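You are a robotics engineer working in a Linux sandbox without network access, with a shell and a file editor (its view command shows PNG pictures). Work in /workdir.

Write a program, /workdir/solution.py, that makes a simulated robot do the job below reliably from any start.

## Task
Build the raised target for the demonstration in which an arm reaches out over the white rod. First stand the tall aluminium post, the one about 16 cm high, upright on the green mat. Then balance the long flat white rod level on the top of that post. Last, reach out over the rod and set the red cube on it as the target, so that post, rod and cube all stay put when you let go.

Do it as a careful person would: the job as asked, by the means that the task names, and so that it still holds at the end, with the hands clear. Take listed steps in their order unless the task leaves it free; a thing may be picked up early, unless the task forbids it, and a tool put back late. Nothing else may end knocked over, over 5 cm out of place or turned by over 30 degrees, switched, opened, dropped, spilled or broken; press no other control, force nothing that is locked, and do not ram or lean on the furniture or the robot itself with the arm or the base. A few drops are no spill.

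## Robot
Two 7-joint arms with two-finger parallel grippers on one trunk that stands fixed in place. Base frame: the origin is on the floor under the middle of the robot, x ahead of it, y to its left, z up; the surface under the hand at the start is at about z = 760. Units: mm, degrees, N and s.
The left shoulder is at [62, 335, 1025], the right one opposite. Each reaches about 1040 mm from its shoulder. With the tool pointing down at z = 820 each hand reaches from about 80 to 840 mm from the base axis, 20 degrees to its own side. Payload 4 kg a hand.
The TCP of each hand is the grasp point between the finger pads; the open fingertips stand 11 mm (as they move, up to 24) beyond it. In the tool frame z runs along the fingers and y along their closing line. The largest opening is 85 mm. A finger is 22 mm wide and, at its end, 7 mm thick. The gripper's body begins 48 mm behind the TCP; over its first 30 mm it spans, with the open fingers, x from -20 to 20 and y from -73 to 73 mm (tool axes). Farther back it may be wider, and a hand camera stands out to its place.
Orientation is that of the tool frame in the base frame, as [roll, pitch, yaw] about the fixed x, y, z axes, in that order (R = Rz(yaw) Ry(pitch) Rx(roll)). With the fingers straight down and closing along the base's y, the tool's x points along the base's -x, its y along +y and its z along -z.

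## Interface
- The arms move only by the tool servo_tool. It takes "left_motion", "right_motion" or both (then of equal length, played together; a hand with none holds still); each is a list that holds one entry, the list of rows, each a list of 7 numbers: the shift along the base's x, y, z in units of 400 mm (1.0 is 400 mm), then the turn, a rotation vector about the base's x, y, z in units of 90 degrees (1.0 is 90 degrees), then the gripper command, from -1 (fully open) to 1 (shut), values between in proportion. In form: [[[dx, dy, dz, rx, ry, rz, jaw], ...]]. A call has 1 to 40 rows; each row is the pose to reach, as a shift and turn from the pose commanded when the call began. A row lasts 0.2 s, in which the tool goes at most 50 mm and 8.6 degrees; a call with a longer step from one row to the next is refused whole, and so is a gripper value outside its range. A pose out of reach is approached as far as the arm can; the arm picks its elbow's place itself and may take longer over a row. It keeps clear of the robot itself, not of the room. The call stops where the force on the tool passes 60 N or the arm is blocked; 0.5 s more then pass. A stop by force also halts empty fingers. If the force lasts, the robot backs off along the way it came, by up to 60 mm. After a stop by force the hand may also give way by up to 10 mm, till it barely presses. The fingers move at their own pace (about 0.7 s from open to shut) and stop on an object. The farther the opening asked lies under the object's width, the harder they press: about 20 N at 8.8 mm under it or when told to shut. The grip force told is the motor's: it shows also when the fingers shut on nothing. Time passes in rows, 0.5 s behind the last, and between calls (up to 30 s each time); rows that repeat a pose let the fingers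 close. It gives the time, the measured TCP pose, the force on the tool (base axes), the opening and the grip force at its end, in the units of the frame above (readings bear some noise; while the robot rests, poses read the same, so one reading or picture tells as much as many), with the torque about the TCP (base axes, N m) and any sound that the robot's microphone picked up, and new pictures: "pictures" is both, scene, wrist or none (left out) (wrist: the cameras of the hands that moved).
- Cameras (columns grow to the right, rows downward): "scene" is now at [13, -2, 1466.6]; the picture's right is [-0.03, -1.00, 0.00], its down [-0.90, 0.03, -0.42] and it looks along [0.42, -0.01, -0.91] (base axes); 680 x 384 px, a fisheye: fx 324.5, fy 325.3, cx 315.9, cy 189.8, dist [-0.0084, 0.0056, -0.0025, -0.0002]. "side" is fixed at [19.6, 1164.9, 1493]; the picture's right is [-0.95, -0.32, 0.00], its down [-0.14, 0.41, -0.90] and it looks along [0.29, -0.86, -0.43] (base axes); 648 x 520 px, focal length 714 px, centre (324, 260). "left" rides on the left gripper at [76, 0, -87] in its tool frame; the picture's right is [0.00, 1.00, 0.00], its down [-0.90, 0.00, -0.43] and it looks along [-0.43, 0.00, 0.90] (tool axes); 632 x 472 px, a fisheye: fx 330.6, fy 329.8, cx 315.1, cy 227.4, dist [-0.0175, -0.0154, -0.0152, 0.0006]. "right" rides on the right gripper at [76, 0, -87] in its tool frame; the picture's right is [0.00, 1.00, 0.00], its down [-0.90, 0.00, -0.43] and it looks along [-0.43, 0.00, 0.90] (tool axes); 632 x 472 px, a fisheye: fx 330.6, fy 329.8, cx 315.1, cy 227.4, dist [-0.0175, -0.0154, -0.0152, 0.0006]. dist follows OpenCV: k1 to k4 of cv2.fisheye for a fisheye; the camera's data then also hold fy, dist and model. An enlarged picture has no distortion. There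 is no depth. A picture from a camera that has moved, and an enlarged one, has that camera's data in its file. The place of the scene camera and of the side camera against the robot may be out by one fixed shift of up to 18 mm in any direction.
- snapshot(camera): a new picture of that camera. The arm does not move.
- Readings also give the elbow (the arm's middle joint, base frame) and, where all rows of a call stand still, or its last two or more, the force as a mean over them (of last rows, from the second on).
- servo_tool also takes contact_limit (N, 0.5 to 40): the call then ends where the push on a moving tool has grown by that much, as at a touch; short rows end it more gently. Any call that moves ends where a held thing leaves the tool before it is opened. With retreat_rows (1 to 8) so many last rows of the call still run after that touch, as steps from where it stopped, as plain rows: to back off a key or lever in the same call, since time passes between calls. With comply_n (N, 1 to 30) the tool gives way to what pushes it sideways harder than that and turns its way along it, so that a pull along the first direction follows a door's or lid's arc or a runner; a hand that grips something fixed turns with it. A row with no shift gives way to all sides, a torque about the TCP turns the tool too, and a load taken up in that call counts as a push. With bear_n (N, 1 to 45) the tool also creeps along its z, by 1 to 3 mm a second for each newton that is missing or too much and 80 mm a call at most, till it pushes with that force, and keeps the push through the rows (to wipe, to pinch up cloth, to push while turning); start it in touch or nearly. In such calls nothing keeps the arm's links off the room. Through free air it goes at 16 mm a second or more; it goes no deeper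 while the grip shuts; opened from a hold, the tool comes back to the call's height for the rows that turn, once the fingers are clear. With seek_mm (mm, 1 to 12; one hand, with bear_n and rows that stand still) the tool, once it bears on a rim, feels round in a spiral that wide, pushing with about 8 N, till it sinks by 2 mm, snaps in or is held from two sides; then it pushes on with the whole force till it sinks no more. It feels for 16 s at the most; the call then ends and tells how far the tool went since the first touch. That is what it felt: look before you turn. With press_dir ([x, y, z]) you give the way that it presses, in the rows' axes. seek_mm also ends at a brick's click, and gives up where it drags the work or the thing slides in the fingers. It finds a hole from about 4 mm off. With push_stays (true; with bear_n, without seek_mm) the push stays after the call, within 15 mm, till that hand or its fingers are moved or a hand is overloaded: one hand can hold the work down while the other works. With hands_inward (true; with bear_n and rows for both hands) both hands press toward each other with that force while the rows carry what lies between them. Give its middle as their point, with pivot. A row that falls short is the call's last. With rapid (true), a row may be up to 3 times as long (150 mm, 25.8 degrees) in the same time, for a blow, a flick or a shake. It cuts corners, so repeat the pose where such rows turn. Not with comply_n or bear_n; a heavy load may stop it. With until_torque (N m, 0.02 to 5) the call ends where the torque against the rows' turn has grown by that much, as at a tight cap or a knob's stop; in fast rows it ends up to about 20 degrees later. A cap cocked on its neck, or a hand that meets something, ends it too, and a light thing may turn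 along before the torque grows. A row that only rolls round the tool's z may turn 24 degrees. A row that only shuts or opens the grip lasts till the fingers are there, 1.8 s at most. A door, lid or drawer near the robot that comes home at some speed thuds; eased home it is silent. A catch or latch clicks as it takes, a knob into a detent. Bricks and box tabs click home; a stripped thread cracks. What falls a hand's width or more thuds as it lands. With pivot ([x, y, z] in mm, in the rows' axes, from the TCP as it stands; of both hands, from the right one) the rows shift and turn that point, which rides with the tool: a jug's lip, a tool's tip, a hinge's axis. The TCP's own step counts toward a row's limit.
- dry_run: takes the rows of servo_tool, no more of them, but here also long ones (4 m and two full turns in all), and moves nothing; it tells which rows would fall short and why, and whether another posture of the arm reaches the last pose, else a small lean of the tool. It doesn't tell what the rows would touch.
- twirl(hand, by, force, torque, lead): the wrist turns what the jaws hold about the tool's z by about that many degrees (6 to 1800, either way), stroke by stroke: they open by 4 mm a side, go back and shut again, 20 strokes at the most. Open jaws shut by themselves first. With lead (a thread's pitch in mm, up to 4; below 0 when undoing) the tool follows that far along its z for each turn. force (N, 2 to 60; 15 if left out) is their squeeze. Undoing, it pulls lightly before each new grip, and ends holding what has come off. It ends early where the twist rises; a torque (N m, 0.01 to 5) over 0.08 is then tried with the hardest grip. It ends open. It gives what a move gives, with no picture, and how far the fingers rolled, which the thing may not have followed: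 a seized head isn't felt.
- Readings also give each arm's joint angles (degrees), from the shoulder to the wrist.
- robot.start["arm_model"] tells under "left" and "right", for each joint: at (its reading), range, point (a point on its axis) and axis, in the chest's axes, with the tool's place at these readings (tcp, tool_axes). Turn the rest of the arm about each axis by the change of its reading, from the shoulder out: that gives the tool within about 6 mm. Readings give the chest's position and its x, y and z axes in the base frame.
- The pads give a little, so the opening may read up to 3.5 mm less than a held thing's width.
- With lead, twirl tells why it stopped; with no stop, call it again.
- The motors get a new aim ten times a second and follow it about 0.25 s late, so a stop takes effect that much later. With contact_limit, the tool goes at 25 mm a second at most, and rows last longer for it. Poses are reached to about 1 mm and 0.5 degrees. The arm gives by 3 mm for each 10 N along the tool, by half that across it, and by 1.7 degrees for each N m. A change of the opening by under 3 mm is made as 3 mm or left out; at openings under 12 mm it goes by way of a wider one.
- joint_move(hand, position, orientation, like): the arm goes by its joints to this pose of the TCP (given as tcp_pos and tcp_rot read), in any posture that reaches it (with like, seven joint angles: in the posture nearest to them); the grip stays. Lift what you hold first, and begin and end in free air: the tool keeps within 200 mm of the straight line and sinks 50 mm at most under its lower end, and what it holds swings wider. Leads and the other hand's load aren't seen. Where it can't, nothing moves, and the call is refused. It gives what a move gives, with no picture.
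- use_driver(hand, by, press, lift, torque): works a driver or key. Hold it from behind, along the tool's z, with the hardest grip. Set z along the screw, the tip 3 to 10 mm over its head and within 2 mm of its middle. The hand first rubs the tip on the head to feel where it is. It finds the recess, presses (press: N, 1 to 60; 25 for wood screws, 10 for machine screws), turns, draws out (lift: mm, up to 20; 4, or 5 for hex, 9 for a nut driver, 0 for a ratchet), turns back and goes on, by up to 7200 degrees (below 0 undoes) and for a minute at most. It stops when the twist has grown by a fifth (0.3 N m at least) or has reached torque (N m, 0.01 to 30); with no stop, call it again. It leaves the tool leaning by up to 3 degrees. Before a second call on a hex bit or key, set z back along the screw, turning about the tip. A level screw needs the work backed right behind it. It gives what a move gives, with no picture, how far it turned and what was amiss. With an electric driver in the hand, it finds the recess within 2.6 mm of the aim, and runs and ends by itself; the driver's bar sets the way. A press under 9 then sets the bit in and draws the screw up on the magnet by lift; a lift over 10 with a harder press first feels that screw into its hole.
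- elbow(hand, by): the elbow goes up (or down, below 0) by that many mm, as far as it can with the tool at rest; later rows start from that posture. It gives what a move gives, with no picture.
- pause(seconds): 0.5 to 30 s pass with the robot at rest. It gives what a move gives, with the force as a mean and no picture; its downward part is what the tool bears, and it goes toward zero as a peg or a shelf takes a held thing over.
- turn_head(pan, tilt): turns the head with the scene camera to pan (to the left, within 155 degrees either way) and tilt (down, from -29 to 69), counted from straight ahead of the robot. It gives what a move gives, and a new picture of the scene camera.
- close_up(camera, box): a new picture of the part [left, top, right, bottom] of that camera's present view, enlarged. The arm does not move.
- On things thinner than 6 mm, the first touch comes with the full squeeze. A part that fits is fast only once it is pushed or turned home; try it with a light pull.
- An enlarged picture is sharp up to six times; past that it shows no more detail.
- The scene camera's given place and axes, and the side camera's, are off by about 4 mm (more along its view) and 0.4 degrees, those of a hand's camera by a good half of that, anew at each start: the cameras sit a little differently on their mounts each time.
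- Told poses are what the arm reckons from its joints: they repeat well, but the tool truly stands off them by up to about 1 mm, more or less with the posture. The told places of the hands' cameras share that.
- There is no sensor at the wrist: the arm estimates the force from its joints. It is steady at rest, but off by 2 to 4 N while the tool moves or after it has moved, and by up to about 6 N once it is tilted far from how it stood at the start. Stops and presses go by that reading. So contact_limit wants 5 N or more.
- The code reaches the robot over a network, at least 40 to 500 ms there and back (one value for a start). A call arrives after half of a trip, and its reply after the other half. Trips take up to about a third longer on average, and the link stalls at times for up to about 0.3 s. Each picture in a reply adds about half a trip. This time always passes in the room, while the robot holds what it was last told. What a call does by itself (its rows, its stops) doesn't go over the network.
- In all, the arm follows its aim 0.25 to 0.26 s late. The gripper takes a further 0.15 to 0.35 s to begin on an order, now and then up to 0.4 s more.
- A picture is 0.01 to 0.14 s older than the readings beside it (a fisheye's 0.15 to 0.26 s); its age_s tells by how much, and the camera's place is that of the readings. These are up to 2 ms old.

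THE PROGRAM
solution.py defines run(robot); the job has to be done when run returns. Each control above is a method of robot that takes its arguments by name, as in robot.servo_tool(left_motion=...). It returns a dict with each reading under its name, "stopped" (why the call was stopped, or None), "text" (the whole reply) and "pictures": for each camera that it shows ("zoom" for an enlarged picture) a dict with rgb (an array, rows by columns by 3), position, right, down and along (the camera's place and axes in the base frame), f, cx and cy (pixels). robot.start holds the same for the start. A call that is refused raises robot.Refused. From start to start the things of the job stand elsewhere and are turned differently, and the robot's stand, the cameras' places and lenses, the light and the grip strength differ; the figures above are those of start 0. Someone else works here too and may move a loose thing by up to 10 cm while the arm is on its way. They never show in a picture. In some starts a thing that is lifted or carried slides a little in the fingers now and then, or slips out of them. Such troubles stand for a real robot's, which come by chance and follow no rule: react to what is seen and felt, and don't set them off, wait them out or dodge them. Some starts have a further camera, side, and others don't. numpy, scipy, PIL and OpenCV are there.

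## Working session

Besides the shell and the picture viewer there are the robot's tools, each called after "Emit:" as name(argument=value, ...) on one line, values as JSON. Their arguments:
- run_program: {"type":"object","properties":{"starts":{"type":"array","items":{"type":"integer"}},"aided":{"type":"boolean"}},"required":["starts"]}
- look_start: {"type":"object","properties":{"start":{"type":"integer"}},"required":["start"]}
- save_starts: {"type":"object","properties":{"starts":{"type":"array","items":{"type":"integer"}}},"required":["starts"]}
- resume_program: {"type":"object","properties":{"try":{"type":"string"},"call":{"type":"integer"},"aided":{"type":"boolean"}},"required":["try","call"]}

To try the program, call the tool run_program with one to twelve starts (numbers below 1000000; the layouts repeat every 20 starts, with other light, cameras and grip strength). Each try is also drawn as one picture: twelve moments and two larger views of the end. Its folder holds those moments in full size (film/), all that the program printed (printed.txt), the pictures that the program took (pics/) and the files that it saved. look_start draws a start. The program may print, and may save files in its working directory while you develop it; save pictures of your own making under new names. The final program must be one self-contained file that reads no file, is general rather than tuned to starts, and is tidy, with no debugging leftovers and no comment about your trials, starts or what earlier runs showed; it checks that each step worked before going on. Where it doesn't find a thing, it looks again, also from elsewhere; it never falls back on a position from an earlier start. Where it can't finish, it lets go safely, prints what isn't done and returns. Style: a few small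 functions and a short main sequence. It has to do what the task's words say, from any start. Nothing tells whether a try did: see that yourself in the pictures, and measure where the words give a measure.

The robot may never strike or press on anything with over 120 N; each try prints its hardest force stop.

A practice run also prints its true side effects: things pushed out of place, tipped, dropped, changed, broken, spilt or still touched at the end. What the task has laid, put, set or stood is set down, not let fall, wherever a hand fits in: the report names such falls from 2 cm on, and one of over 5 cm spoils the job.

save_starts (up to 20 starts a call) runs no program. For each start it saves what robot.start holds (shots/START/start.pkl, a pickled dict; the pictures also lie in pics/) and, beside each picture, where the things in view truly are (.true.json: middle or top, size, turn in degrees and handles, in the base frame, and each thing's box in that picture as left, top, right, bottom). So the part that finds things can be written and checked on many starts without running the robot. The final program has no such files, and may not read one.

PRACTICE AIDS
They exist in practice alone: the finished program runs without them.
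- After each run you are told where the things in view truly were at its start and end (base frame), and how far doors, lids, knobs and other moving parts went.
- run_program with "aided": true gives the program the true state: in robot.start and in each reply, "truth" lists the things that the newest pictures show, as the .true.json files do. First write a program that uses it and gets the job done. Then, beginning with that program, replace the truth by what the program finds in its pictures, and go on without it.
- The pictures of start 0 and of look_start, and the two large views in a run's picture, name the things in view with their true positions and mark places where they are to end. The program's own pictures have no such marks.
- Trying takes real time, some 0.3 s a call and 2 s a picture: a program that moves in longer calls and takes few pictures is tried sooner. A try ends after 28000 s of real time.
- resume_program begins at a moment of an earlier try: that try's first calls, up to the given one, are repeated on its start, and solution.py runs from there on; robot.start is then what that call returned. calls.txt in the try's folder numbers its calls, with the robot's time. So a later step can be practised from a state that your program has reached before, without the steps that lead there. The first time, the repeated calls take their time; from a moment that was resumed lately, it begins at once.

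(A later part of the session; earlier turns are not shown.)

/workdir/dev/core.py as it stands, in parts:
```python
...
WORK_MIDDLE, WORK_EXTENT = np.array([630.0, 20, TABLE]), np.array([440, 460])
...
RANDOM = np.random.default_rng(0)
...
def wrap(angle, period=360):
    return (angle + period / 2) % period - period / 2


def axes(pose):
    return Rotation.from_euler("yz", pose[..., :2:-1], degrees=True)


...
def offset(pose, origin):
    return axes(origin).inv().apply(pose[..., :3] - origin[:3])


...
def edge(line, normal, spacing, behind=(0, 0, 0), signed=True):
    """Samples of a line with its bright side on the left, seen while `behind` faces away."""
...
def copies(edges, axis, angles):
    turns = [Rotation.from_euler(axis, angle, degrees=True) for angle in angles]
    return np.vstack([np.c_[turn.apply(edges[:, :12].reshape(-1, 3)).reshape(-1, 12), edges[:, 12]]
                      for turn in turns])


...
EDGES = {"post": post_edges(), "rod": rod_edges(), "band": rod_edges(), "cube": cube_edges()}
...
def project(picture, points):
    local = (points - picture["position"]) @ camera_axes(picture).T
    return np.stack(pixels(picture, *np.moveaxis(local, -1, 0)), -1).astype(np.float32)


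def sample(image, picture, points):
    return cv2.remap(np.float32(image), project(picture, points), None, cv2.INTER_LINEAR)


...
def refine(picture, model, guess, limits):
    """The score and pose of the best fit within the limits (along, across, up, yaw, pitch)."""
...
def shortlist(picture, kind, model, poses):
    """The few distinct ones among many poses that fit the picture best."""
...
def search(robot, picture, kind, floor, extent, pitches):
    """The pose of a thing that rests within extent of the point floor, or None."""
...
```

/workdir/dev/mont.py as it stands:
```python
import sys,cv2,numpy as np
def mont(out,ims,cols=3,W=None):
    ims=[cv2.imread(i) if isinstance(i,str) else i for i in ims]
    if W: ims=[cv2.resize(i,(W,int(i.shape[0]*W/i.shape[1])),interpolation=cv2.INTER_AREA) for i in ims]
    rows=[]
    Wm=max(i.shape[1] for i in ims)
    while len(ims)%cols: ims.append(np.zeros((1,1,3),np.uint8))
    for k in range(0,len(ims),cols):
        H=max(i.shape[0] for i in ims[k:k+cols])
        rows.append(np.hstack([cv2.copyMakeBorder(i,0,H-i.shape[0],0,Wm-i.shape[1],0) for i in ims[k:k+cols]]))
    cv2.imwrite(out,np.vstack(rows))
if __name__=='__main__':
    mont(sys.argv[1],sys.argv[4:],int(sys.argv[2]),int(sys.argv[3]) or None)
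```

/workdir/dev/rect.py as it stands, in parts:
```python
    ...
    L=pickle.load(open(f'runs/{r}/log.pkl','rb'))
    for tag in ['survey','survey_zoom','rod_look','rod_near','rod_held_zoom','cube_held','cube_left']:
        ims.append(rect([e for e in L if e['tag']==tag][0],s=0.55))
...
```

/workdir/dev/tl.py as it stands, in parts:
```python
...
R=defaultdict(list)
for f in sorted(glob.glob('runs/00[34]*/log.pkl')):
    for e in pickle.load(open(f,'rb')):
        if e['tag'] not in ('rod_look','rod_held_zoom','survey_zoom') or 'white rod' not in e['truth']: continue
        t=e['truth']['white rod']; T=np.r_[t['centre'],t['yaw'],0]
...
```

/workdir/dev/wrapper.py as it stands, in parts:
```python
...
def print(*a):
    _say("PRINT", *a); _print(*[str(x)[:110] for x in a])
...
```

Emit:
run_program(starts=[5,6], aided=true)

```text
start 5: the program ran to its end; ended at 340 s after 222 calls; force stops 0; side effects: none; picture: runs/005_start5/film.png
truly, at the start (base frame, mm): aluminium profile post middle [823.0, -190.0, 840.0], turned 75.0 degrees; green grid mat middle [736.0, 110.0, 761.0], turned -90.0 degrees; white rod middle [297.0, 193.0, 764.0], turned -98.0 degrees; aluminium post top top [823.0, -190.0, 920.0], turned 73.0 degrees; red cube middle [597.0, -173.0, 775.0], turned 114.0 degrees; esc key middle [507.0, -349.0, 793.0], slid to -0.0 (shut 0.0, open 3.0); grave key middle [487.0, -359.0, 791.0], slid to -0.0 (shut 0.0, open 3.0); tab key middle [472.0, -372.0, 790.0], slid to -0.0 (shut 0.0, open 3.0); media web key middle [535.0, -340.0, 793.0], slid to -0.0 (shut 0.0, open 1.0); caps key middle [456.0, -382.0, 788.0], slid to -0.0 (shut 0.0, open 3.0); one key middle [496.0, -376.0, 791.0], slid to -0.0 (shut 0.0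, open 3.0); shift key middle [442.0, -395.0, 787.0], slid to -0.0 (shut 0.0, open 3.0); media mail key middle [544.0, -357.0, 793.0], slid to -0.0 (shut 0.0, open 1.0); ctrl key middle [422.0, -397.0, 785.0], slid to -0.0 (shut 0.0, open 3.0); letter q key middle [483.0, -393.0, 790.0], slid to -0.0 (shut 0.0, open 3.0); function one key middle [524.0, -383.0, 793.0], slid to -0.0 (shut 0.0, open 3.0)
truly, at the end (base frame, mm): aluminium profile post middle [571.0, 187.0, 843.0], turned 120.0 degrees; green grid mat middle [736.0, 110.0, 761.0], turned -90.0 degrees; white rod middle [573.0, 187.0, 927.0], turned -75.0 degrees; aluminium post top top [571.0, 187.0, 923.0], turned 118.0 degrees; red cube middle [574.0, 180.0, 940.0], turned 105.0 degrees; space key middle [479.0, -512.0, 785.0], slid to -0.0 (shut 0.0, open 3.0); right alt key middle [514.0, -582.0, 785.0], slid to -0.0 (shut 0.0, open 3.0); letter m key middle [507.0, -525.0, 787.0], slid to -0.0 (shut 0.0, open 3.0); letter n key middle [498.0, -508.0, 787.0], slid to -0.0 (shut 0.0, open 3.0); comma key middle [515.0, -542.0, 787.0], slid to -0.0 (shut 0.0, open 3.0); letter b key middle [490.0, -491.0, 787.0], slid to -0.0 (shut 0.0, open 3.0); dot key middle [524.0, -559.0, 787.0], slid to -0.0 (shut 0.0, open 3.0); letter v key middle [481.0, -474.0, 787.0], slid to -0.0 (shut 0.0, open 3.0); menu key middle [525.0, -603.0, 785.0], slid to -0.0 (shut 0.0, open 3.0); slash key middle [532.0, -575.0, 787.0], slid to -0.0 (shut 0.0, open 3.0); letter c key middle [473.0, -457.0, 787.0], slid to -0.0 (shut 0.0, open 3.0)
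truly, parts that move: esc key slides from 0 (shut) to 3 (open) mm: -0 at the start, -0 to -0 on the way, -0 at the end; grave key slides from 0 (shut) to 3 (open) mm: -0 at the start, -0 to -0 on the way, -0 at the end; tab key slides from 0 (shut) to 3 (open) mm: -0 at the start, -0 to -0 on the way, -0 at the end; media web key slides from 0 (shut) to 1 (open) mm: -0 at the start, -0 to -0 on the way, -0 at the end; caps key slides from 0 (shut) to 3 (open) mm: -0 at the start, -0 to -0 on the way, -0 at the end; one key slides from 0 (shut) to 3 (open) mm: -0 at the start, -0 to -0 on the way, -0 at the end; shift key slides from 0 (shut) to 3 (open) mm: -0 at the start, -0 to -0 on the way, -0 at the end; media mail key slides from 0 (shut) to 1 (open) mm: -0 at the start, -0 to -0 on the way, -0 at the end
Setback: stopped in row 5 (left hand): the held thing left the tool; the commanded pose is now the measured one
Setback: stopped in row 9 (left hand): the held thing left the tool; the commanded pose is now the measured one
Setback: the rod is not where it was expected
Post, rod and cube are in place.

start 6: the program ran to its end; ended at 472 s after 261 calls; force stops 0; side effects: none; picture: runs/005_start6/film.png
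truly, at the start (base frame, mm): aluminium profile post middle [947.0, -118.0, 840.0], turned 83.0 degrees; green grid mat middle [736.0, 110.0, 761.0], turned -90.0 degrees; white rod middle [473.0, -104.0, 764.0], turned -178.0 degrees; aluminium post top top [947.0, -118.0, 920.0], turned 81.0 degrees; red cube middle [489.0, -201.0, 775.0], turned 44.0 degrees; grave key middle [487.0, -359.0, 791.0], slid to -0.0 (shut 0.0, open 3.0); esc key middle [507.0, -349.0, 793.0], slid to -0.0 (shut 0.0, open 3.0); tab key middle [472.0, -372.0, 790.0], slid to -0.0 (shut 0.0, open 3.0); caps key middle [456.0, -382.0, 788.0], slid to -0.0 (shut 0.0, open 3.0); media web key middle [535.0, -340.0, 793.0], slid to -0.0 (shut 0.0, open 1.0); one key middle [496.0, -376.0, 791.0], slid to -0.0 (shut 0.0, open 3.0); shift key middle [442.0, -395.0, 787.0], slid to -0.0 (shut 0.0, open 3.0); ctrl key middle [422.0, -397.0, 785.0], slid to -0.0 (shut 0.0, open 3.0); letter q key middle [483.0, -393.0, 790.0], slid to -0.0 (shut 0.0, open 3.0); media mail key middle [544.0, -357.0, 793.0], slid to -0.0 (shut 0.0, open 1.0); letter a key middle [468.0, -406.0, 788.0], slid to -0.0 (shut 0.0, open 3.0)
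truly, at the end (base frame, mm): aluminium profile post middle [596.0, 182.0, 843.0], turned 119.0 degrees; green grid mat middle [736.0, 110.0, 761.0], turned -90.0 degrees; white rod middle [473.0, -104.0, 764.0], turned -178.0 degrees; aluminium post top top [596.0, 182.0, 923.0], turned 117.0 degrees; red cube middle [489.0, -201.0, 775.0], turned 44.0 degrees; space key middle [479.0, -512.0, 785.0], slid to -0.0 (shut 0.0, open 3.0); right alt key middle [514.0, -582.0, 785.0], slid to -0.0 (shut 0.0, open 3.0); letter m key middle [507.0, -525.0, 787.0], slid to -0.0 (shut 0.0, open 3.0); letter n key middle [498.0, -508.0, 787.0], slid to -0.0 (shut 0.0, open 3.0); comma key middle [515.0, -542.0, 787.0], slid to -0.0 (shut 0.0, open 3.0); letter b key middle [490.0, -491.0, 787.0], slid to -0.0 (shut 0.0, open 3.0); dot key middle [524.0, -559.0, 787.0], slid to -0.0 (shut 0.0, open 3.0); letter v key middle [481.0, -474.0, 787.0], slid to -0.0 (shut 0.0, open 3.0); menu key middle [525.0, -603.0, 785.0], slid to -0.0 (shut 0.0, open 3.0); slash key middle [532.0, -575.0, 787.0], slid to -0.0 (shut 0.0, open 3.0); letter j key middle [519.0, -508.0, 788.0], slid to -0.0 (shut 0.0, open 3.0)
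truly, parts that move: grave key slides from 0 (shut) to 3 (open) mm: -0 at the start, -0 to -0 on the way, -0 at the end; esc key slides from 0 (shut) to 3 (open) mm: -0 at the start, -0 to -0 on the way, -0 at the end; tab key slides from 0 (shut) to 3 (open) mm: -0 at the start, -0 to -0 on the way, -0 at the end; caps key slides from 0 (shut) to 3 (open) mm: -0 at the start, -0 to -0 on the way, -0 at the end; media web key slides from 0 (shut) to 1 (open) mm: -0 at the start, -0 to -0 on the way, -0 at the end; one key slides from 0 (shut) to 3 (open) mm: -0 at the start, -0 to -0 on the way, -0 at the end; shift key slides from 0 (shut) to 3 (open) mm: -0 at the start, -0 to -0 on the way, -0 at the end; ctrl key slides from 0 (shut) to 3 (open) mm: -0 at the start, -0 to -0 on the way, -0 at the end
Setback: the rod is gone from where it was seen
Setback: the rod is gone from where it was seen
Setback: the rod is gone from where it was seen
Setback: the rod is gone from where it was seen
Setback: the rod is gone from where it was seen
Setback: the rod is gone from where it was seen
Setback: the rod is gone from where it was seen
Setback: the rod is gone from where it was seen
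Setback: the rod is gone from where it was seen
Setback: the rod is gone from where it was seen
Setback: the rod is gone from where it was seen
Setback: the rod is gone from where it was seen
Setback: the rod is gone from where it was seen
Not in place: rod, cube
```

```bash
cd /workdir; cat > dev/show.py <<'E'
import sys,pickle,cv2,re
sys.path.insert(0,'dev')
from mont import mont
L=pickle.load(open(sys.argv[1]+'/log.pkl','rb'))
pat=sys.argv[2] if len(sys.argv)>2 else '.'
ims=[]
ids=[int(x) for x in pat.split(',')] if re.fullmatch(r'[\d,]+',pat) else None
for i,e in enumerate(L):
    if (i in ids) if ids else re.search(pat,e['tag']):
        im=cv2.imdecode(e['pic']['rgb'],1)[:,:,::-1].copy(); cv2.putText(im,f"{i} {e['tag']} {e['cam']}",(5,25),0,.9,(0,0,255),2); ims.append(im)
mont('dev/a.png',ims,int(sys.argv[3]) if len(sys.argv)>3 else 4,int(sys.argv[4]) if len(sys.argv)>4 else 440)
E
cat > dev/load.py <<'E'
import pickle,cv2,glob
def load(f):
    L=pickle.load(open(f if f.endswith('pkl') else f+'/log.pkl','rb'))
    for e in L: e['pic']['rgb']=cv2.imdecode(e['pic']['rgb'],1)
    return L
E
grep -v '^#' runs/005_start5/log.txt | grep -v 'fit survey pic.* 0\.[012]' | cut -c1-150 | head -130; echo; grep 'fit approach' runs/005_start6/log.txt | cut -c1-150 | head -24
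```

```text
   TRUTH post [ 823. -190.  840.   75.    0.]
   TRUTH rod [297. 193. 764. -98.   0.]
   TRUTH cube [ 597. -173.  775.  114.    0.]
   fit survey pic1 post 0.60 [ 809.2 -194.2  846.   -15.2    0. ] err [-13.8  -4.2   6.   -0.2]
   fit survey pic1 post 0.59 [ 802.1 -192.4  851.2  -15.1    0. ] err [-20.9  -2.4  11.2  -0.1]
   fit survey pic1 post 0.59 [ 819.  -196.7  838.9   74.9    0. ] err [-4.  -6.7 -1.1 -0.1]
   fit survey pic1 post 0.33 [ 863.4 -207.1  854.8  -13.1    0. ] err [ 40.4 -17.1  14.8   1.9]
   fit survey pic2 post 0.80 [ 812.  -195.5  843.4  -15.1    0. ] err [-11.   -5.5   3.4  -0.1]
   fit survey pic4 band 0.51 [293.  186.4 763.9 -98.5   0. ] err [ 7.1 -3.  -0.1 -0.5]
   fit survey pic5 band 0.56 [290.  185.5 766.3 -98.5   0. ] err [ 8.4 -5.8  2.3 -0.5]
   fit survey pic6 cube 0.80 [ 599.6 -182.3  765.1  -66.1    0. ] err [ 2.6 -9.3 -9.9 -0.1]
   fit survey pic7 cube 0.82 [ 599.7 -183.   763.5  -66.5    0. ] err [  2.7 -10.  -11.5  -0.5]
PLAN post right 40 [ 816.1 -196.6  840.   -15.1    0. ] [570. 190. 843.  30.   0.]
   fit approach pic8 post 0.77 [ 823.1 -188.1  839.2  -15.7    0. ] err [ 0.1  1.9 -0.8 -0.7]
   fit take pic9 post 0.82 [ 821.4 -188.7  837.1  -15.5    0. ] err [-1.6  1.3 -2.9 -0.5]
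   fit take pic10 post 0.85 [ 821.4 -188.6  838.7  -15.3    0. ] err [-1.6  1.4 -1.3 -0.3]
   TRUTH post [ 823. -193.  840.   74.    1.]
   TRUTH post [ 823. -191.  912.   74.    1.]
   TRUTH post [ 573. -187.  914.   97.    1.]
   TRUTH post [573. 190. 913. 119.   1.]
   fit put>aim_post pic11 post 0.90 [571.7 191.5 911.4  29.3  -0.6] err [-1.3  1.5 -1.6  0.3]
   TRUTH post [572. 188. 913. 120.   1.]
   TRUTH post [571. 189. 862. 120.   1.]
   TRUTH post [571. 189. 844. 120.   1.]
   TRUTH post [571. 187. 843. 120.   0.]
   fit survey pic13 post 0.64 [567.6 181.7 841.1  28.9   0. ] err [-3.4 -5.3 -1.9 -1.1]
   fit survey pic13 post 0.63 [562.3 179.9 846.7 118.7   0. ] err [-8.7 -7.1  3.7 -1.3]
   fit survey pic13 post 0.41 [573.7 179.7 834.7  16.9   0. ] err [  2.7  -7.3  -8.3 -13.1]
   fit survey pic14 post 0.80 [565.9 180.9 842.1  29.9   0. ] err [-5.1 -6.1 -0.9 -0.1]
   fit survey pic16 band 0.52 [293.  186.5 763.9 -98.5   0. ] err [ 7.  -3.1 -0.1 -0.5]
   fit survey pic17 band 0.56 [289.4 185.2 768.  -98.6   0. ] err [ 8.8 -6.4  4.  -0.6]
   fit survey pic18 cube 0.80 [ 599.5 -182.3  765.1  113.9    0. ] err [ 2.5 -9.3 -9.9 -0.1]
   fit survey pic19 cube 0.82 [ 599.6 -182.9  763.6  113.5    0. ] err [  2.6  -9.9 -11.4  -0.5]
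PLAN rod left 0 [290.9 186.3 764.   81.4  -0. ] [570. 190. 927.  90.   0.]
   fit approach pic20 band 0.40 [294.1 192.6 764.2 -97.7   0. ] err [ 0.8 -2.8  0.2  0.3]
   fit approach pic20 band 0.22 [197.5 119.  750.4 -91.2   0. ] err [ 87.1 -88.3 -13.6   6.8]
   fit approach pic20 rod 0.73 [294.7 192.3 764.  -98.2   0. ] err [ 1.  -2.2  0.  -0.2]
   fit take pic21 rod middle 0.85 [295.  192.3 764.7  81.6   0. ] err [ 1.  -1.8  0.7 -0.4]
   fit take pic22 rod middle 0.81 [295.2 192.3 764.2  81.7   0. ] err [ 1.  -1.6  0.2 -0.3]
   TRUTH rod [295. 193. 776. -98.   1.]
   TRUTH rod [296. 193. 764. -98.   0.]
PRINT Setback: stopped in row 5 (left hand): the held thing left the tool; the commanded pose is now the measured one
   fit survey pic24 post 0.63 [567.5 181.6 841.3 118.7   0. ] err [-3.5 -5.4 -1.7 -1.3]
   fit survey pic24 post 0.63 [574.  183.9 834.4  29.1   0. ] err [ 3.  -3.1 -8.6 -0.9]
   fit survey pic24 post 0.63 [575.3 184.3 833.  119.2   0. ] err [  4.3  -2.7 -10.   -0.8]
   fit survey pic24 post 0.63 [ 561.5  179.6  847.6 -151.2    0. ] err [-9.5 -7.4  4.6 -1.2]
   fit survey pic25 post 0.80 [568.7 181.9 839.3 120.    0. ] err [-2.3 -5.1 -3.7  0. ]
   fit survey pic27 band 0.54 [291.8 186.5 764.   81.9   0. ] err [ 7.1 -3.3  0.  -0.1]
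   fit survey pic28 band 0.56 [289.1 185.5 765.7  81.9   0. ] err [ 8.4 -5.8  1.7 -0.1]
   fit survey pic29 cube 0.80 [ 599.6 -182.3  765.1   23.9    0. ] err [ 2.6 -9.3 -9.9 -0.1]
   fit survey pic30 cube 0.82 [ 600.1 -183.1  762.9   23.5    0. ] err [  3.1 -10.1 -12.1  -0.5]
PLAN rod left 0 [289.7 185.9 764.   81.9   0. ] [570. 190. 927.  90.   0.]
   fit approach pic31 band 0.36 [294.8 191.7 763.4  79.7   0. ] err [ 1.4 -1.1 -0.6 -2.3]
   fit approach pic31 band 0.23 [196.5  98.2 750.6  91.7   0. ] err [107.7 -85.4 -13.4   9.7]
   fit approach pic31 rod 0.40 [291.4 192.4 764.   81.2   0. ] err [ 1.2 -4.4  0.  -0.8]
   fit take pic32 rod middle 0.83 [294.3 192.  764.7  82.1   0. ] err [ 1.3 -1.6  0.7  0.1]
   fit take pic33 rod middle 0.83 [293.8 192.  764.7  82.    0. ] err [ 1.3 -2.   0.7  0. ]
   TRUTH rod [295. 193. 776. -98.   0.]
   TRUTH rod [289. 192. 764. -98.   1.]
PRINT Setback: stopped in row 9 (left hand): the held thing left the tool; the commanded pose is now the measured one
   fit survey pic35 post 0.63 [ 567.1  181.5  841.6 -151.1    0. ] err [-3.9 -5.5 -1.4 -1.1]
   fit survey pic35 post 0.63 [567.  181.5 841.7  28.8   0. ] err [-4.  -5.5 -1.3 -1.2]
   fit survey pic35 post 0.32 [578.2 161.3 840.   32.1   0. ] err [  7.2 -25.7  -3.    2.1]
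   fit survey pic35 post 0.62 [557.6 178.3 851.6  28.7   0. ] err [-13.4  -8.7   8.6  -1.3]
   fit survey pic36 post 0.80 [565.9 180.8 842.2  30.    0. ] err [-5.1 -6.2 -0.8 -0. ]
   fit survey pic38 band 0.33 [294.  266.1 769.5 -97.6   0. ] err [-74.1  -5.4   5.5   0.4]
   fit survey pic40 cube 0.80 [ 599.6 -182.3  765.   114.     0. ] err [  2.6  -9.3 -10.   -0. ]
   fit survey pic40 cube 0.80 [ 599.5 -182.3  765.1   23.8    0. ] err [ 2.5 -9.3 -9.9 -0.2]
   fit survey pic41 cube 0.82 [ 599.6 -182.9  763.6  113.5    0. ] err [  2.6  -9.9 -11.4  -0.5]
PLAN rod left 0 [283.2 185.  764.   82.1  -0. ] [570. 190. 927.  90.   0.]
   fit approach pic42 band 0.37 [288.6 191.4 763.   79.6   0. ] err [ 0.6 -0.3 -1.  -2.4]
   fit approach pic42 band 0.25 [196.8  97.1 750.2 -88.5   0. ] err [106.8 -78.1 -13.8   9.5]
   fit approach pic42 rod 0.30 [287.6 191.8 764.   81.1   0. ] err [ 0.4 -1.4  0.  -0.9]
PRINT Setback: the rod is not where it was expected
   fit survey pic44 post 0.64 [566.4 181.3 842.3 118.9   0. ] err [-4.6 -5.7 -0.7 -1.1]
   fit survey pic44 post 0.63 [ 564.   180.5  844.8 -151.1    0. ] err [-7.  -6.5  1.8 -1.1]
   fit survey pic44 post 0.63 [571.5 183.  837.  119.1   0. ] err [ 0.5 -4.  -6.  -0.9]
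   fit survey pic44 post 0.36 [594.5 185.8 828.9  16.5   0. ] err [ 23.5  -1.2 -14.1 -13.5]
   fit survey pic45 post 0.80 [567.5 181.4 840.5 120.    0. ] err [-3.5 -5.6 -2.5 -0. ]
   fit survey pic47 band 0.53 [285.4 185.8 763.6 -97.7   0. ] err [ 6.7 -2.7 -0.4  0.3]
   fit survey pic49 cube 0.80 [ 599.5 -182.3  765.1  113.9    0. ] err [ 2.5 -9.3 -9.9 -0.1]
   fit survey pic50 cube 0.82 [ 599.8 -183.   763.3  113.5    0. ] err [  2.8 -10.  -11.7  -0.5]
PLAN rod left 0 [283.1 185.5 764.   82.2  -0. ] [570. 190. 927.  90.   0.]
   fit approach pic51 band 0.38 [285.6 192.4 763.9  83.3   0. ] err [ 0.  -3.4 -0.1  1.3]
   fit approach pic51 band 0.25 [196.7 111.4 750.2 -90.5   0. ] err [ 92.7 -80.2 -13.8   7.5]
   fit approach pic51 rod 0.71 [286.4 192.1 764.   82.8   0. ] err [ 0.2 -2.6  0.   0.8]
   fit take pic52 rod middle 0.86 [287.3 192.  764.8  82.4   0. ] err [ 0.2 -1.7  0.8  0.4]
   fit take pic53 rod middle 0.26 [285.3 192.3 759.8  82.3   0. ] err [ 0.2 -3.8 -4.2  0.3]
   TRUTH rod [287. 193. 764. -98.   0.]
   TRUTH rod [287. 193. 776. -98.   0.]
   TRUTH rod [288. 192. 967. -98.   0.]
   TRUTH rod [570. 190. 967. -98.   0.]
   TRUTH rod [570. 190. 967. -91.   0.]
   fit put>aim_rod pic54 post 0.45 [563.6 178.6 848.3  20.9   0. ] err [-7.4 -8.4  5.3 -9.1]
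   fit put>aim_rod pic55 post 0.57 [569.4 182.3 838.5  30.2   0. ] err [-1.6 -4.7 -4.5  0.2]
   fit put>aim_rod pic56 band 0.33 [561.3 154.7 971.8  88.5   2. ] err [35.3 -8.7  3.8 -1.5]
   TRUTH rod [574. 216. 968. -90.   0.]
   TRUTH rod [573. 216. 940. -90.   0.]
   TRUTH rod [574. 216. 927. -90.   0.]
   TRUTH rod [574. 216. 930. -90.   0.]
   TRUTH rod [574. 216. 927. -90.   0.]
   TRUTH rod [ 498.  282.  783. -109.   76.]
   TRUTH rod [ 519.  275.  767. -110.    1.]
   fit survey pic58 post 0.64 [ 566.6  181.3  842.2 -151.2    0. ] err [-4.4 -5.7 -0.8 -1.2]
   fit survey pic58 post 0.63 [576.5 184.7 831.7 -60.8   0. ] err [  5.5  -2.3 -11.3  -0.8]
   fit survey pic58 post 0.64 [566.3 181.2 842.5  28.8   0. ] err [-4.7 -5.8 -0.5 -1.2]
   fit survey pic58 post 0.32 [583.9 163.  834.1 122.    0. ] err [ 12.9 -24.   -8.9   2. ]
   fit survey pic59 post 0.80 [ 566.4  181.   841.6 -150.1    0. ] err [-4.6 -6.  -1.4 -0.1]
   fit survey pic61 band 0.45 [ 511.4  268.9  767.6 -108.6    0. ] err [ 8.4 -5.1  0.6  1.4]
   fit survey pic62 band 0.65 [ 514.6  266.9  768.1 -111.     0. ] err [ 9.1 -1.4  1.1 -1. ]
   fit survey pic63 cube 0.80 [ 599.6 -182.3  765.1 -156.1    0. ] err [ 2.6 -9.3 -9.9 -0.1]
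   fit survey pic64 cube 0.82 [ 599.5 -182.9  763.6 -156.4    0. ] err [  2.5  -9.9 -11.4  -0.4]
PLAN rod left 24 [ 517.3  268.4  764.  -111.     0. ] [573.6 215.9 927.  -75.    0. ]
   fit approach pic65 band 0.40 [520.2 278.2 767.9  70.2   0. ] err [-3.5  0.   0.9  0.2]
   fit approach pic65 rod 0.65 [521.1 276.3 764.   69.9   0. ] err [-1.9  1.5 -3.  -0.1]
   fit take pic66 rod middle 0.87 [ 520.8  276.4  767.7 -110.2    0. ] err [-1.9  1.2  0.7 -0.2]
   fit take pic67 rod middle 0.32 [ 523.1  275.6  762.7 -110.2    0. ] err [-1.9  3.7 -4.3 -0.2]
   TRUTH rod [ 521.  275.  767. -110.    1.]
   TRUTH rod [ 520.  275.  779. -110.    1.]
   TRUTH rod [ 521.  275.  968. -110.    1.]
   TRUTH rod [ 570.  214.  967. -110.    0.]
   TRUTH rod [573. 214. 967. -75.   0.]
   fit put>aim_rod pic68 post 0.48 [561.5 180.2 849.9 -62.2   0. ] err [-9.5 -6.8  6.9 -2.2]
   fit put>aim_rod pic68 post 0.48 [571.6 183.6 839.3  27.8   0. ] err [ 0.6 -3.4 -3.7 -2.2]
   fit put>aim_rod pic69 post 0.78 [567.1 181.3 840.9 -60.    0. ] err [-3.9 -5.7 -2.1 -0. ]
   fit put>aim_rod pic70 band 0.41 [567.4 208.4 971.9 -78.2  -1. ] err [ 3.7 -7.8  3.9 -3.2]
   TRUTH rod [574. 186. 967. -75.   1.]
   TRUTH rod [572. 186. 941. -75.   1.]
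   TRUTH rod [573. 186. 927. -75.   0.]
   TRUTH rod [572. 187. 930. -75.   0.]

   fit approach pic8 post 0.77 [ 944.6 -117.5  837.7  -97.1    0. ] err [-2.4  0.5 -2.3 -0.1]
   fit approach pic9 post 0.75 [ 943.5 -117.2  839.   173.1    0. ] err [-3.5  0.8 -1.   0.1]
   fit approach pic21 band 0.29 [ 474.8 -102.7  761.1 -175.4    0. ] err [-1.8 -1.2 -2.9  2.6]
   fit approach pic21 band 0.15 [510.7 -54.3 750.   96.8   0. ] err [-39.4 -48.4 -14.  -85.2]
   fit approach pic21 band 0.20 [466.5 -79.8 777.9 172.4   0. ] err [  5.6 -24.4  13.9  -9.6]
   fit approach pic21 band 0.14 [ 484.3 -233.   750.1 -136.4    0. ] err [ -6.8 129.3 -13.9  41.6]
   fit approach pic30 band 0.27 [ 474.3 -102.3  760.7 -175.9    0. ] err [-1.3 -1.7 -3.3  2.1]
   fit approach pic30 band 0.17 [507.7 -48.9 759.6  98.9   0. ] err [-36.6 -53.9  -4.4 -83.1]
   fit approach pic30 band 0.17 [445.8 -81.4 758.1  -7.1   0. ] err [ 26.4 -23.6  -5.9  -9.1]
   fit approach pic30 band 0.15 [437.5 -23.6 763.  174.    0. ] err [ 32.6 -81.6  -1.   -8. ]
   fit approach pic39 band 0.29 [ 475.  -101.9  760.     5.     0. ] err [-2.1 -2.  -4.   3. ]
   fit approach pic39 band 0.15 [ 521.3 -239.   764.  -144.2    0. ] err [-43.5 136.6   0.   33.8]
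   fit approach pic39 band 0.15 [525.3 -80.4 768.8 102.    0. ] err [-53.1 -21.7   4.8 -80. ]
   fit approach pic39 band 0.14 [494.7 -78.  756.2  90.9   0. ] err [-22.6 -25.3  -7.8  88.9]
   fit approach pic48 band 0.29 [ 474.8 -101.8  761.1 -175.     0. ] err [-1.8 -2.1 -2.9  3. ]
   fit approach pic48 band 0.15 [ 502.3 -230.9  758.  -137.7    0. ] err [-24.9 127.8  -6.   40.3]
   fit approach pic48 band 0.16 [487.5 -71.4 769.8  91.5   0. ] err [-15.7 -32.1   5.8  89.5]
   fit approach pic48 band 0.15 [426.  -14.9 750.1  -8.8   0. ] err [ 43.8 -90.7 -13.9 -10.8]
   fit approach pic57 band 0.30 [ 474.2 -101.8  760.4 -175.1    0. ] err [-1.2 -2.1 -3.6  2.9]
   fit approach pic57 band 0.17 [511.7 -52.4 750.   99.2   0. ] err [-40.4 -50.2 -14.  -82.8]
   fit approach pic57 band 0.14 [ 518.7 -227.2  770.9 -139.8    0. ] err [-41.4 124.7   6.9  38.2]
   fit approach pic57 band 0.15 [ 421.6 -189.   750.6 -168.5    0. ] err [ 54.3  83.1 -13.4   9.5]
   fit approach pic66 band 0.30 [ 474.7 -102.3  760.4    5.     0. ] err [-1.7 -1.6 -3.6  3. ]
   fit approach pic66 band 0.15 [513.9 -42.5 770.6 -78.9   0. ] err [-43.  -60.    6.6 -80.9]
```

```bash
cd /workdir; cat > dev/rodset.py <<'E'
import sys,pickle,glob,re; sys.path.insert(0,'dev')
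from core import *
from load import load
def rodset():
    out=[]
    for f in sorted(glob.glob('runs/00[34]*/log.pkl')):
        seen=set()
        for e in pickle.load(open(f,'rb')):
            if 'white rod' not in e['truth']: continue
            t=e['truth']['white rod']; T=np.r_[t['centre'],t['yaw'],0]
            tag={'rod_look':'look','rod_held_zoom':'held','survey_zoom':'wide' if T[2]<800 else 'onpost','rod_near':'near','rod_at':'at','cube_held':'cube','rod_left':'left'}.get(e['tag'])
            key=(tag,t['tilt']>90)
            if tag and key not in seen: seen.add(key); out.append(dict(name=f[9:-8],tag=tag,pic=e['pic'],T=T,flip=t['tilt']>90,truth=e['truth']))
    for f in sorted(glob.glob('runs/0*/log.txt')):
        seen=set(); txt=open(f).read()
        L=load(f[:-8])
        for m in re.finditer(r'fit (\S+) pic(\d+) (band|rod middle|rod) ',txt):
            e=L[int(m[2])]
            if 'rod' not in e['truth']: continue
            T=e['truth']['rod'].copy(); flip=T[4]>90
            if 4<T[4]<176: continue
            T[4]=0
            tag={'approach':'look','put>aim_rod':'held','take':'near','put>aim_cube':'cube'}.get(m[1])
            if m[1]=='survey': tag='onpost' if T[2]>800 else 'wide' if e['pic']['f']<600 else 'zoom'
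            if tag=='near' and norm(e['pic']['position']-T[:3])<150: tag='at'
            key=(tag,flip,tuple((T[:2]//30)))
            if tag and key not in seen: seen.add(key); out.append(dict(name=f[5:-8].replace('start','s'),tag=tag,pic=e['pic'],T=T,flip=flip,truth=e['truth']))
    return out
if __name__=='__main__':
    S=rodset(); pickle.dump(S,open('dev/rodset.pkl','wb'))
    from collections import Counter; print(Counter(s['tag'] for s in S))
E
python dev/rodset.py; cat > dev/t3.py <<'E'
import sys,pickle; sys.path.insert(0,'dev')
from core import *
from mont import mont
S=pickle.load(open('dev/rodset.pkl','rb')); ims=[]
for s in S:
    if s['tag'] not in sys.argv[1].split(','): continue
    X,Y=np.meshgrid(np.arange(-270,270,.8),np.arange(-45,45,.8)); P=np.stack([X,Y,0*X],-1)
    P=s['T'][:3]+axes(s['T']).apply(P.reshape(-1,3)).reshape(P.shape)
    im=sample(np.log(np.float32(s['pic']['rgb']).sum(2)+45),s['pic'],P)
    m=np.median(im[45:67]); prof=np.median(im[:,80:-80],1)-m
    im=cv2.cvtColor(np.uint8(np.clip(200+(im-m)*450,0,255)),cv2.COLOR_GRAY2BGR)
    g=np.full((im.shape[0],150,3),255,np.uint8); cv2.polylines(g,[np.int32(np.c_[130+prof*300,np.arange(len(prof))])],False,(0,0,200))
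    im=np.hstack([im,g]); cv2.putText(im,s['name']+' '+s['tag']+(' flip' if s['flip'] else ''),(5,14),0,.5,(255,0,0),1); ims.append(im)
mont('dev/a.png',ims,2)
E
python dev/t3.py look,held,zoom
```

```text
Counter({'wide': 11, 'look': 10, 'near': 9, 'at': 9, 'held': 8, 'onpost': 7, 'cube': 7, 'left': 6, 'zoom': 3})
```

View /workdir/dev/a.png

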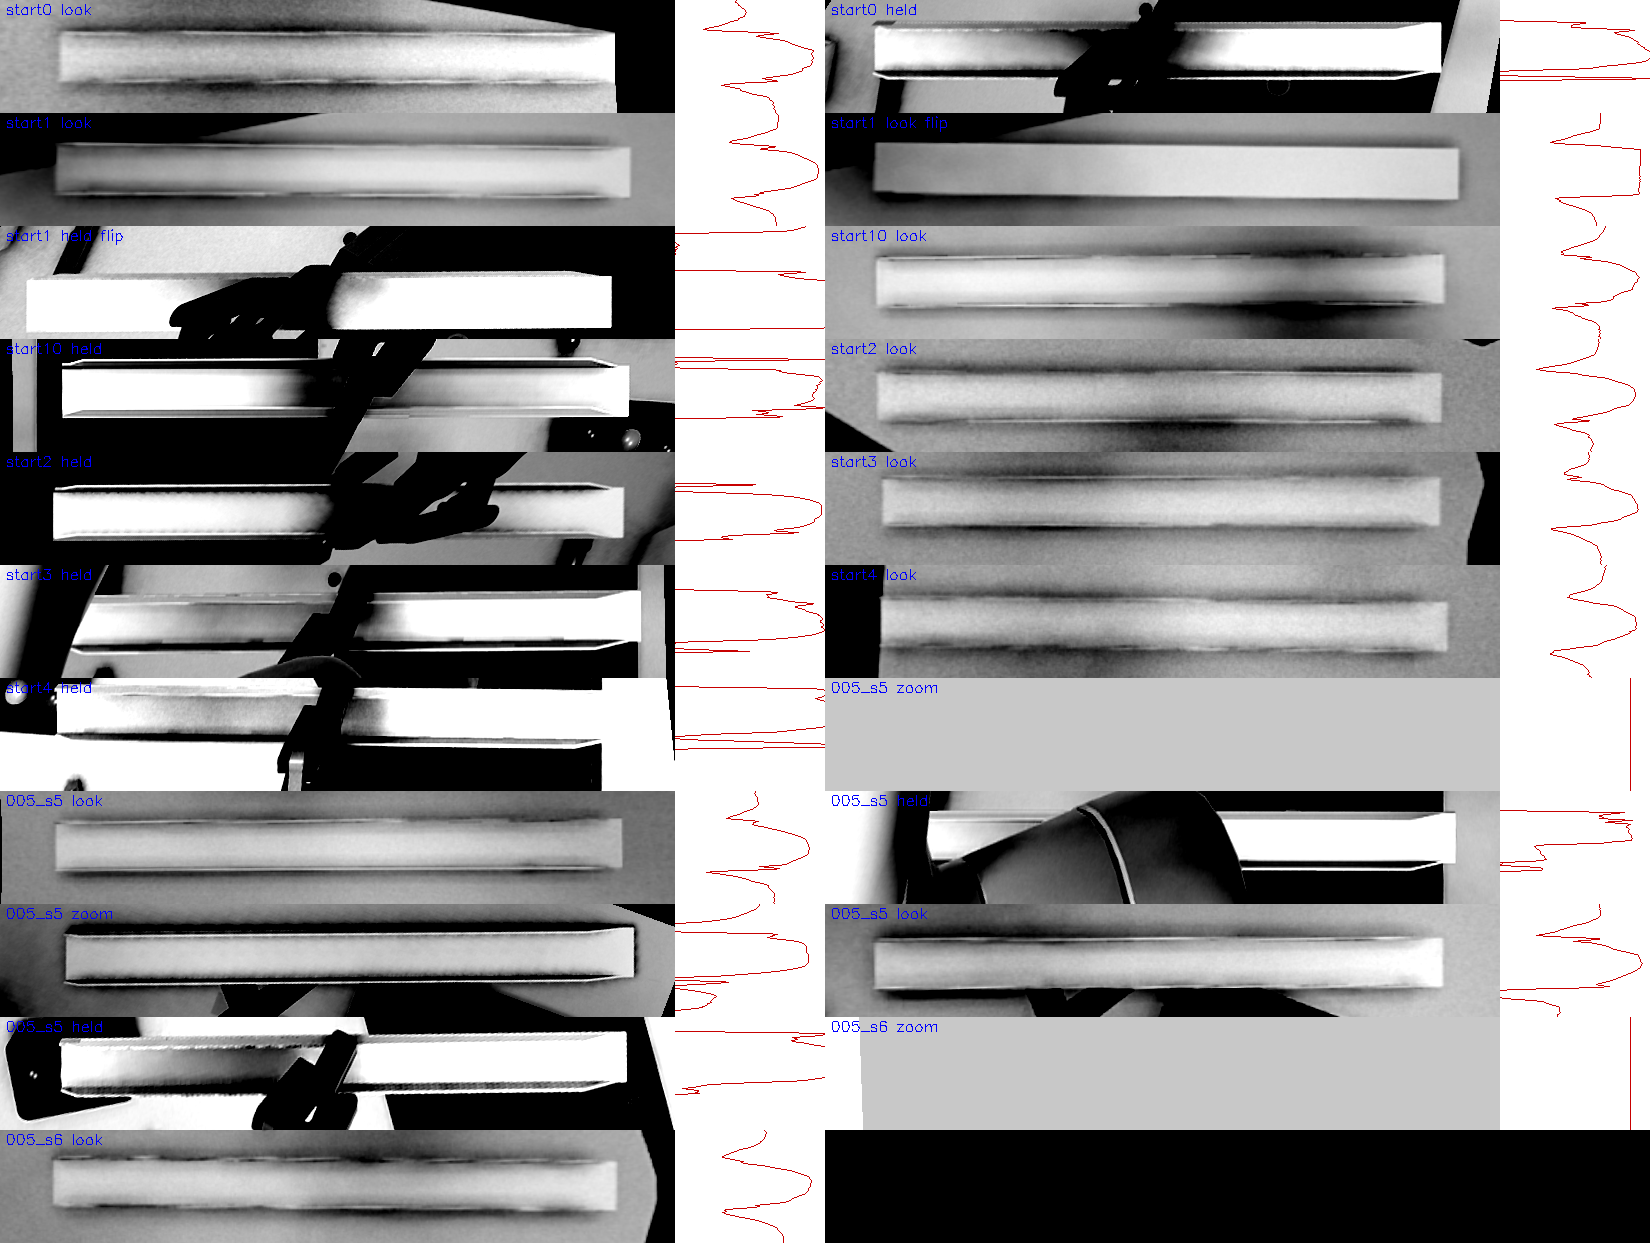

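```bash
cd /workdir; cat > dev/t4.py <<'E'
import sys,pickle,itertools; sys.path.insert(0,'dev')
import core
from core import *
np.set_printoptions(suppress=True,precision=1,linewidth=220)
S=[s for s in pickle.load(open('dev/rodset.pkl','rb')) if s['tag'] in sys.argv[1].split(',')]
S=[s for s in S if (np.abs(project(s['pic'],s['T'][:3])-330)<330).all()]
H=core.highlight
for filt,w in itertools.product((0,1),(15,17)):
    core.highlight=(lambda p,m,s:H(p,m if filt else 'post',s))
    EDGES['band']=copies(np.vstack([edge([(-205, -w, 0), (205, -w, 0)], (0, 0, 1), 5),edge([(227, -16, -1), (227, 16, -1)], (0, 0, 1), 1.6)]),'z',(0,180))
    R=[]
    for s in S:
        T=s['T']; p=s['pic']; n=200000
        ext={'look':130,'onpost':40}.get(s['tag'],WORK_EXTENT); mid=T if s['tag'] in('look','onpost') else WORK_MIDDLE
        poses=np.c_[mid[:2]+ext*RANDOM.uniform(-1,1,(n,2)),np.full(n,T[2]),RANDOM.uniform(-180,180,n),np.zeros(n)]
        fits=[refine(p,'band',g,(100,14,0 if s['tag']=='look' else 14,3,0)) for g in shortlist(p,'rod','band',poses)]
        ok=lambda q:abs(offset(q,T)[1])<25 and abs(wrap(q[3]-T[3],180))<5 and abs(offset(q,T)[0])<30
        sc,q=max([f for f in fits if ok(f[1])]+[(0,T)],key=lambda f:f[0])
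        R.append([sc*100,100*max([a for a,q in fits if not ok(q)]+[0]),*offset(q,T)[:2],wrap(q[3]-T[3],180)])
    R=np.array(R).T; print('filt',filt,'w',w,'\n true ',R[0].astype(int),'\n false',R[1].astype(int))
    if 'look' in sys.argv[1]: print(' along',R[2],'\n across',R[3],'\n yaw',R[4])
E
python dev/t4.py look & python dev/t4.py wide,zoom,onpost > dev/o.txt; wait; cat dev/o.txt
```

```text
filt 0 w 15 
 true  [67 73 40 74 77 75 77 80 74 77] 
 false [ 0  0 33  0  0  0  0  0  0  0]
 along [ 3.7  5.5  9.8 -2.2 -3.4  0.3 -0.4  1.1 -3.4 -1.9] 
 across [ 3.8 -2.1  1.  -1.2 -1.  -4.3  1.6 -0.4  5.8 -0.9] 
 yaw [-0.2  0.9  2.5 -0.5  0.2 -0.6  0.6 -0.8 -0.1  0.7]
filt 0 w 17 
 true  [67 75 55 81 75 74 80 81 75 80] 
 false [ 0  0  0  0  0  0 38 39  0  0]
 along [ 3.7  5.9  9.9 -2.2 -3.4  0.4 -0.2  1.2 -3.5 -1.9] 
 across [-1.3 -2.4  0.9 -1.2 -1.4 -3.9  1.5 -0.   6.  -0.7] 
 yaw [-0.1  1.2  0.3 -0.5  0.  -0.5  0.8 -0.8 -0.2  0.7]
filt 1 w 15 
 true  [47 56 41 45 47 51 47 55 50 48] 
 false [0 0 0 0 0 0 0 0 0 0]
 along [ 3.8  7.3  9.9 -2.3 -3.3  0.  -0.1  1.1 -3.5 -1.9] 
 across [ 1.5  0.4  0.8 -2.  -0.8 -2.7  1.   0.2  2.7 -2.9] 
 yaw [ 0.  -0.2  2.4 -0.5  0.2 -0.8  0.4  0.3 -2.1  0.3]
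filt 1 w 17 
 true  [36 54 57 37 37 42 39 47 45 40] 
 false [ 0  0  0  0 21  0  0  0  0  0]
 along [ 4.3  5.5  9.9 -2.2 -3.3 -0.2 -0.2  1.  -3.3 -1.9] 
 across [ 0.2 -1.1  0.7 -1.7  1.1 -3.1  1.6 -0.7  4.8 -3.2] 
 yaw [ 2.3  2.   0.9 -0.2  2.3 -1.1  0.1 -2.3 -0.8 -0.1]
filt 0 w 15 
 true  [81 75 80 45 47 83 78 80 78 84 78 82 78 86 71 61 78 60 67] 
 false [26  0 40 31  0 24  0 57  0 61  0 44  0 67 42 29 29  0 39]
filt 0 w 17 
 true  [83 74 85 64 60 81 81 81 81 83 79 84 79 81 73 61 80 61 74] 
 false [36  0 54 31  0 24  0 55  0 58  0 38  0 23 46 36 37  0 33]
filt 1 w 15 
 true  [68 77 76 41 45 73 79 57 77 70 81 65 78 75 71 67 67 80 70] 
 false [45  0 50 23  0 26  0 31  0 44  0 21  0 34 41 29  0  0 39]
filt 1 w 17 
 true  [69 76 71 57 61 66 78 61 74 64 80 58 78 62 69 62 66 78 71] 
 false [41  0 51 20  0 44  0 19  0 19  0 21  0 22 42 26  0  0 42]
```

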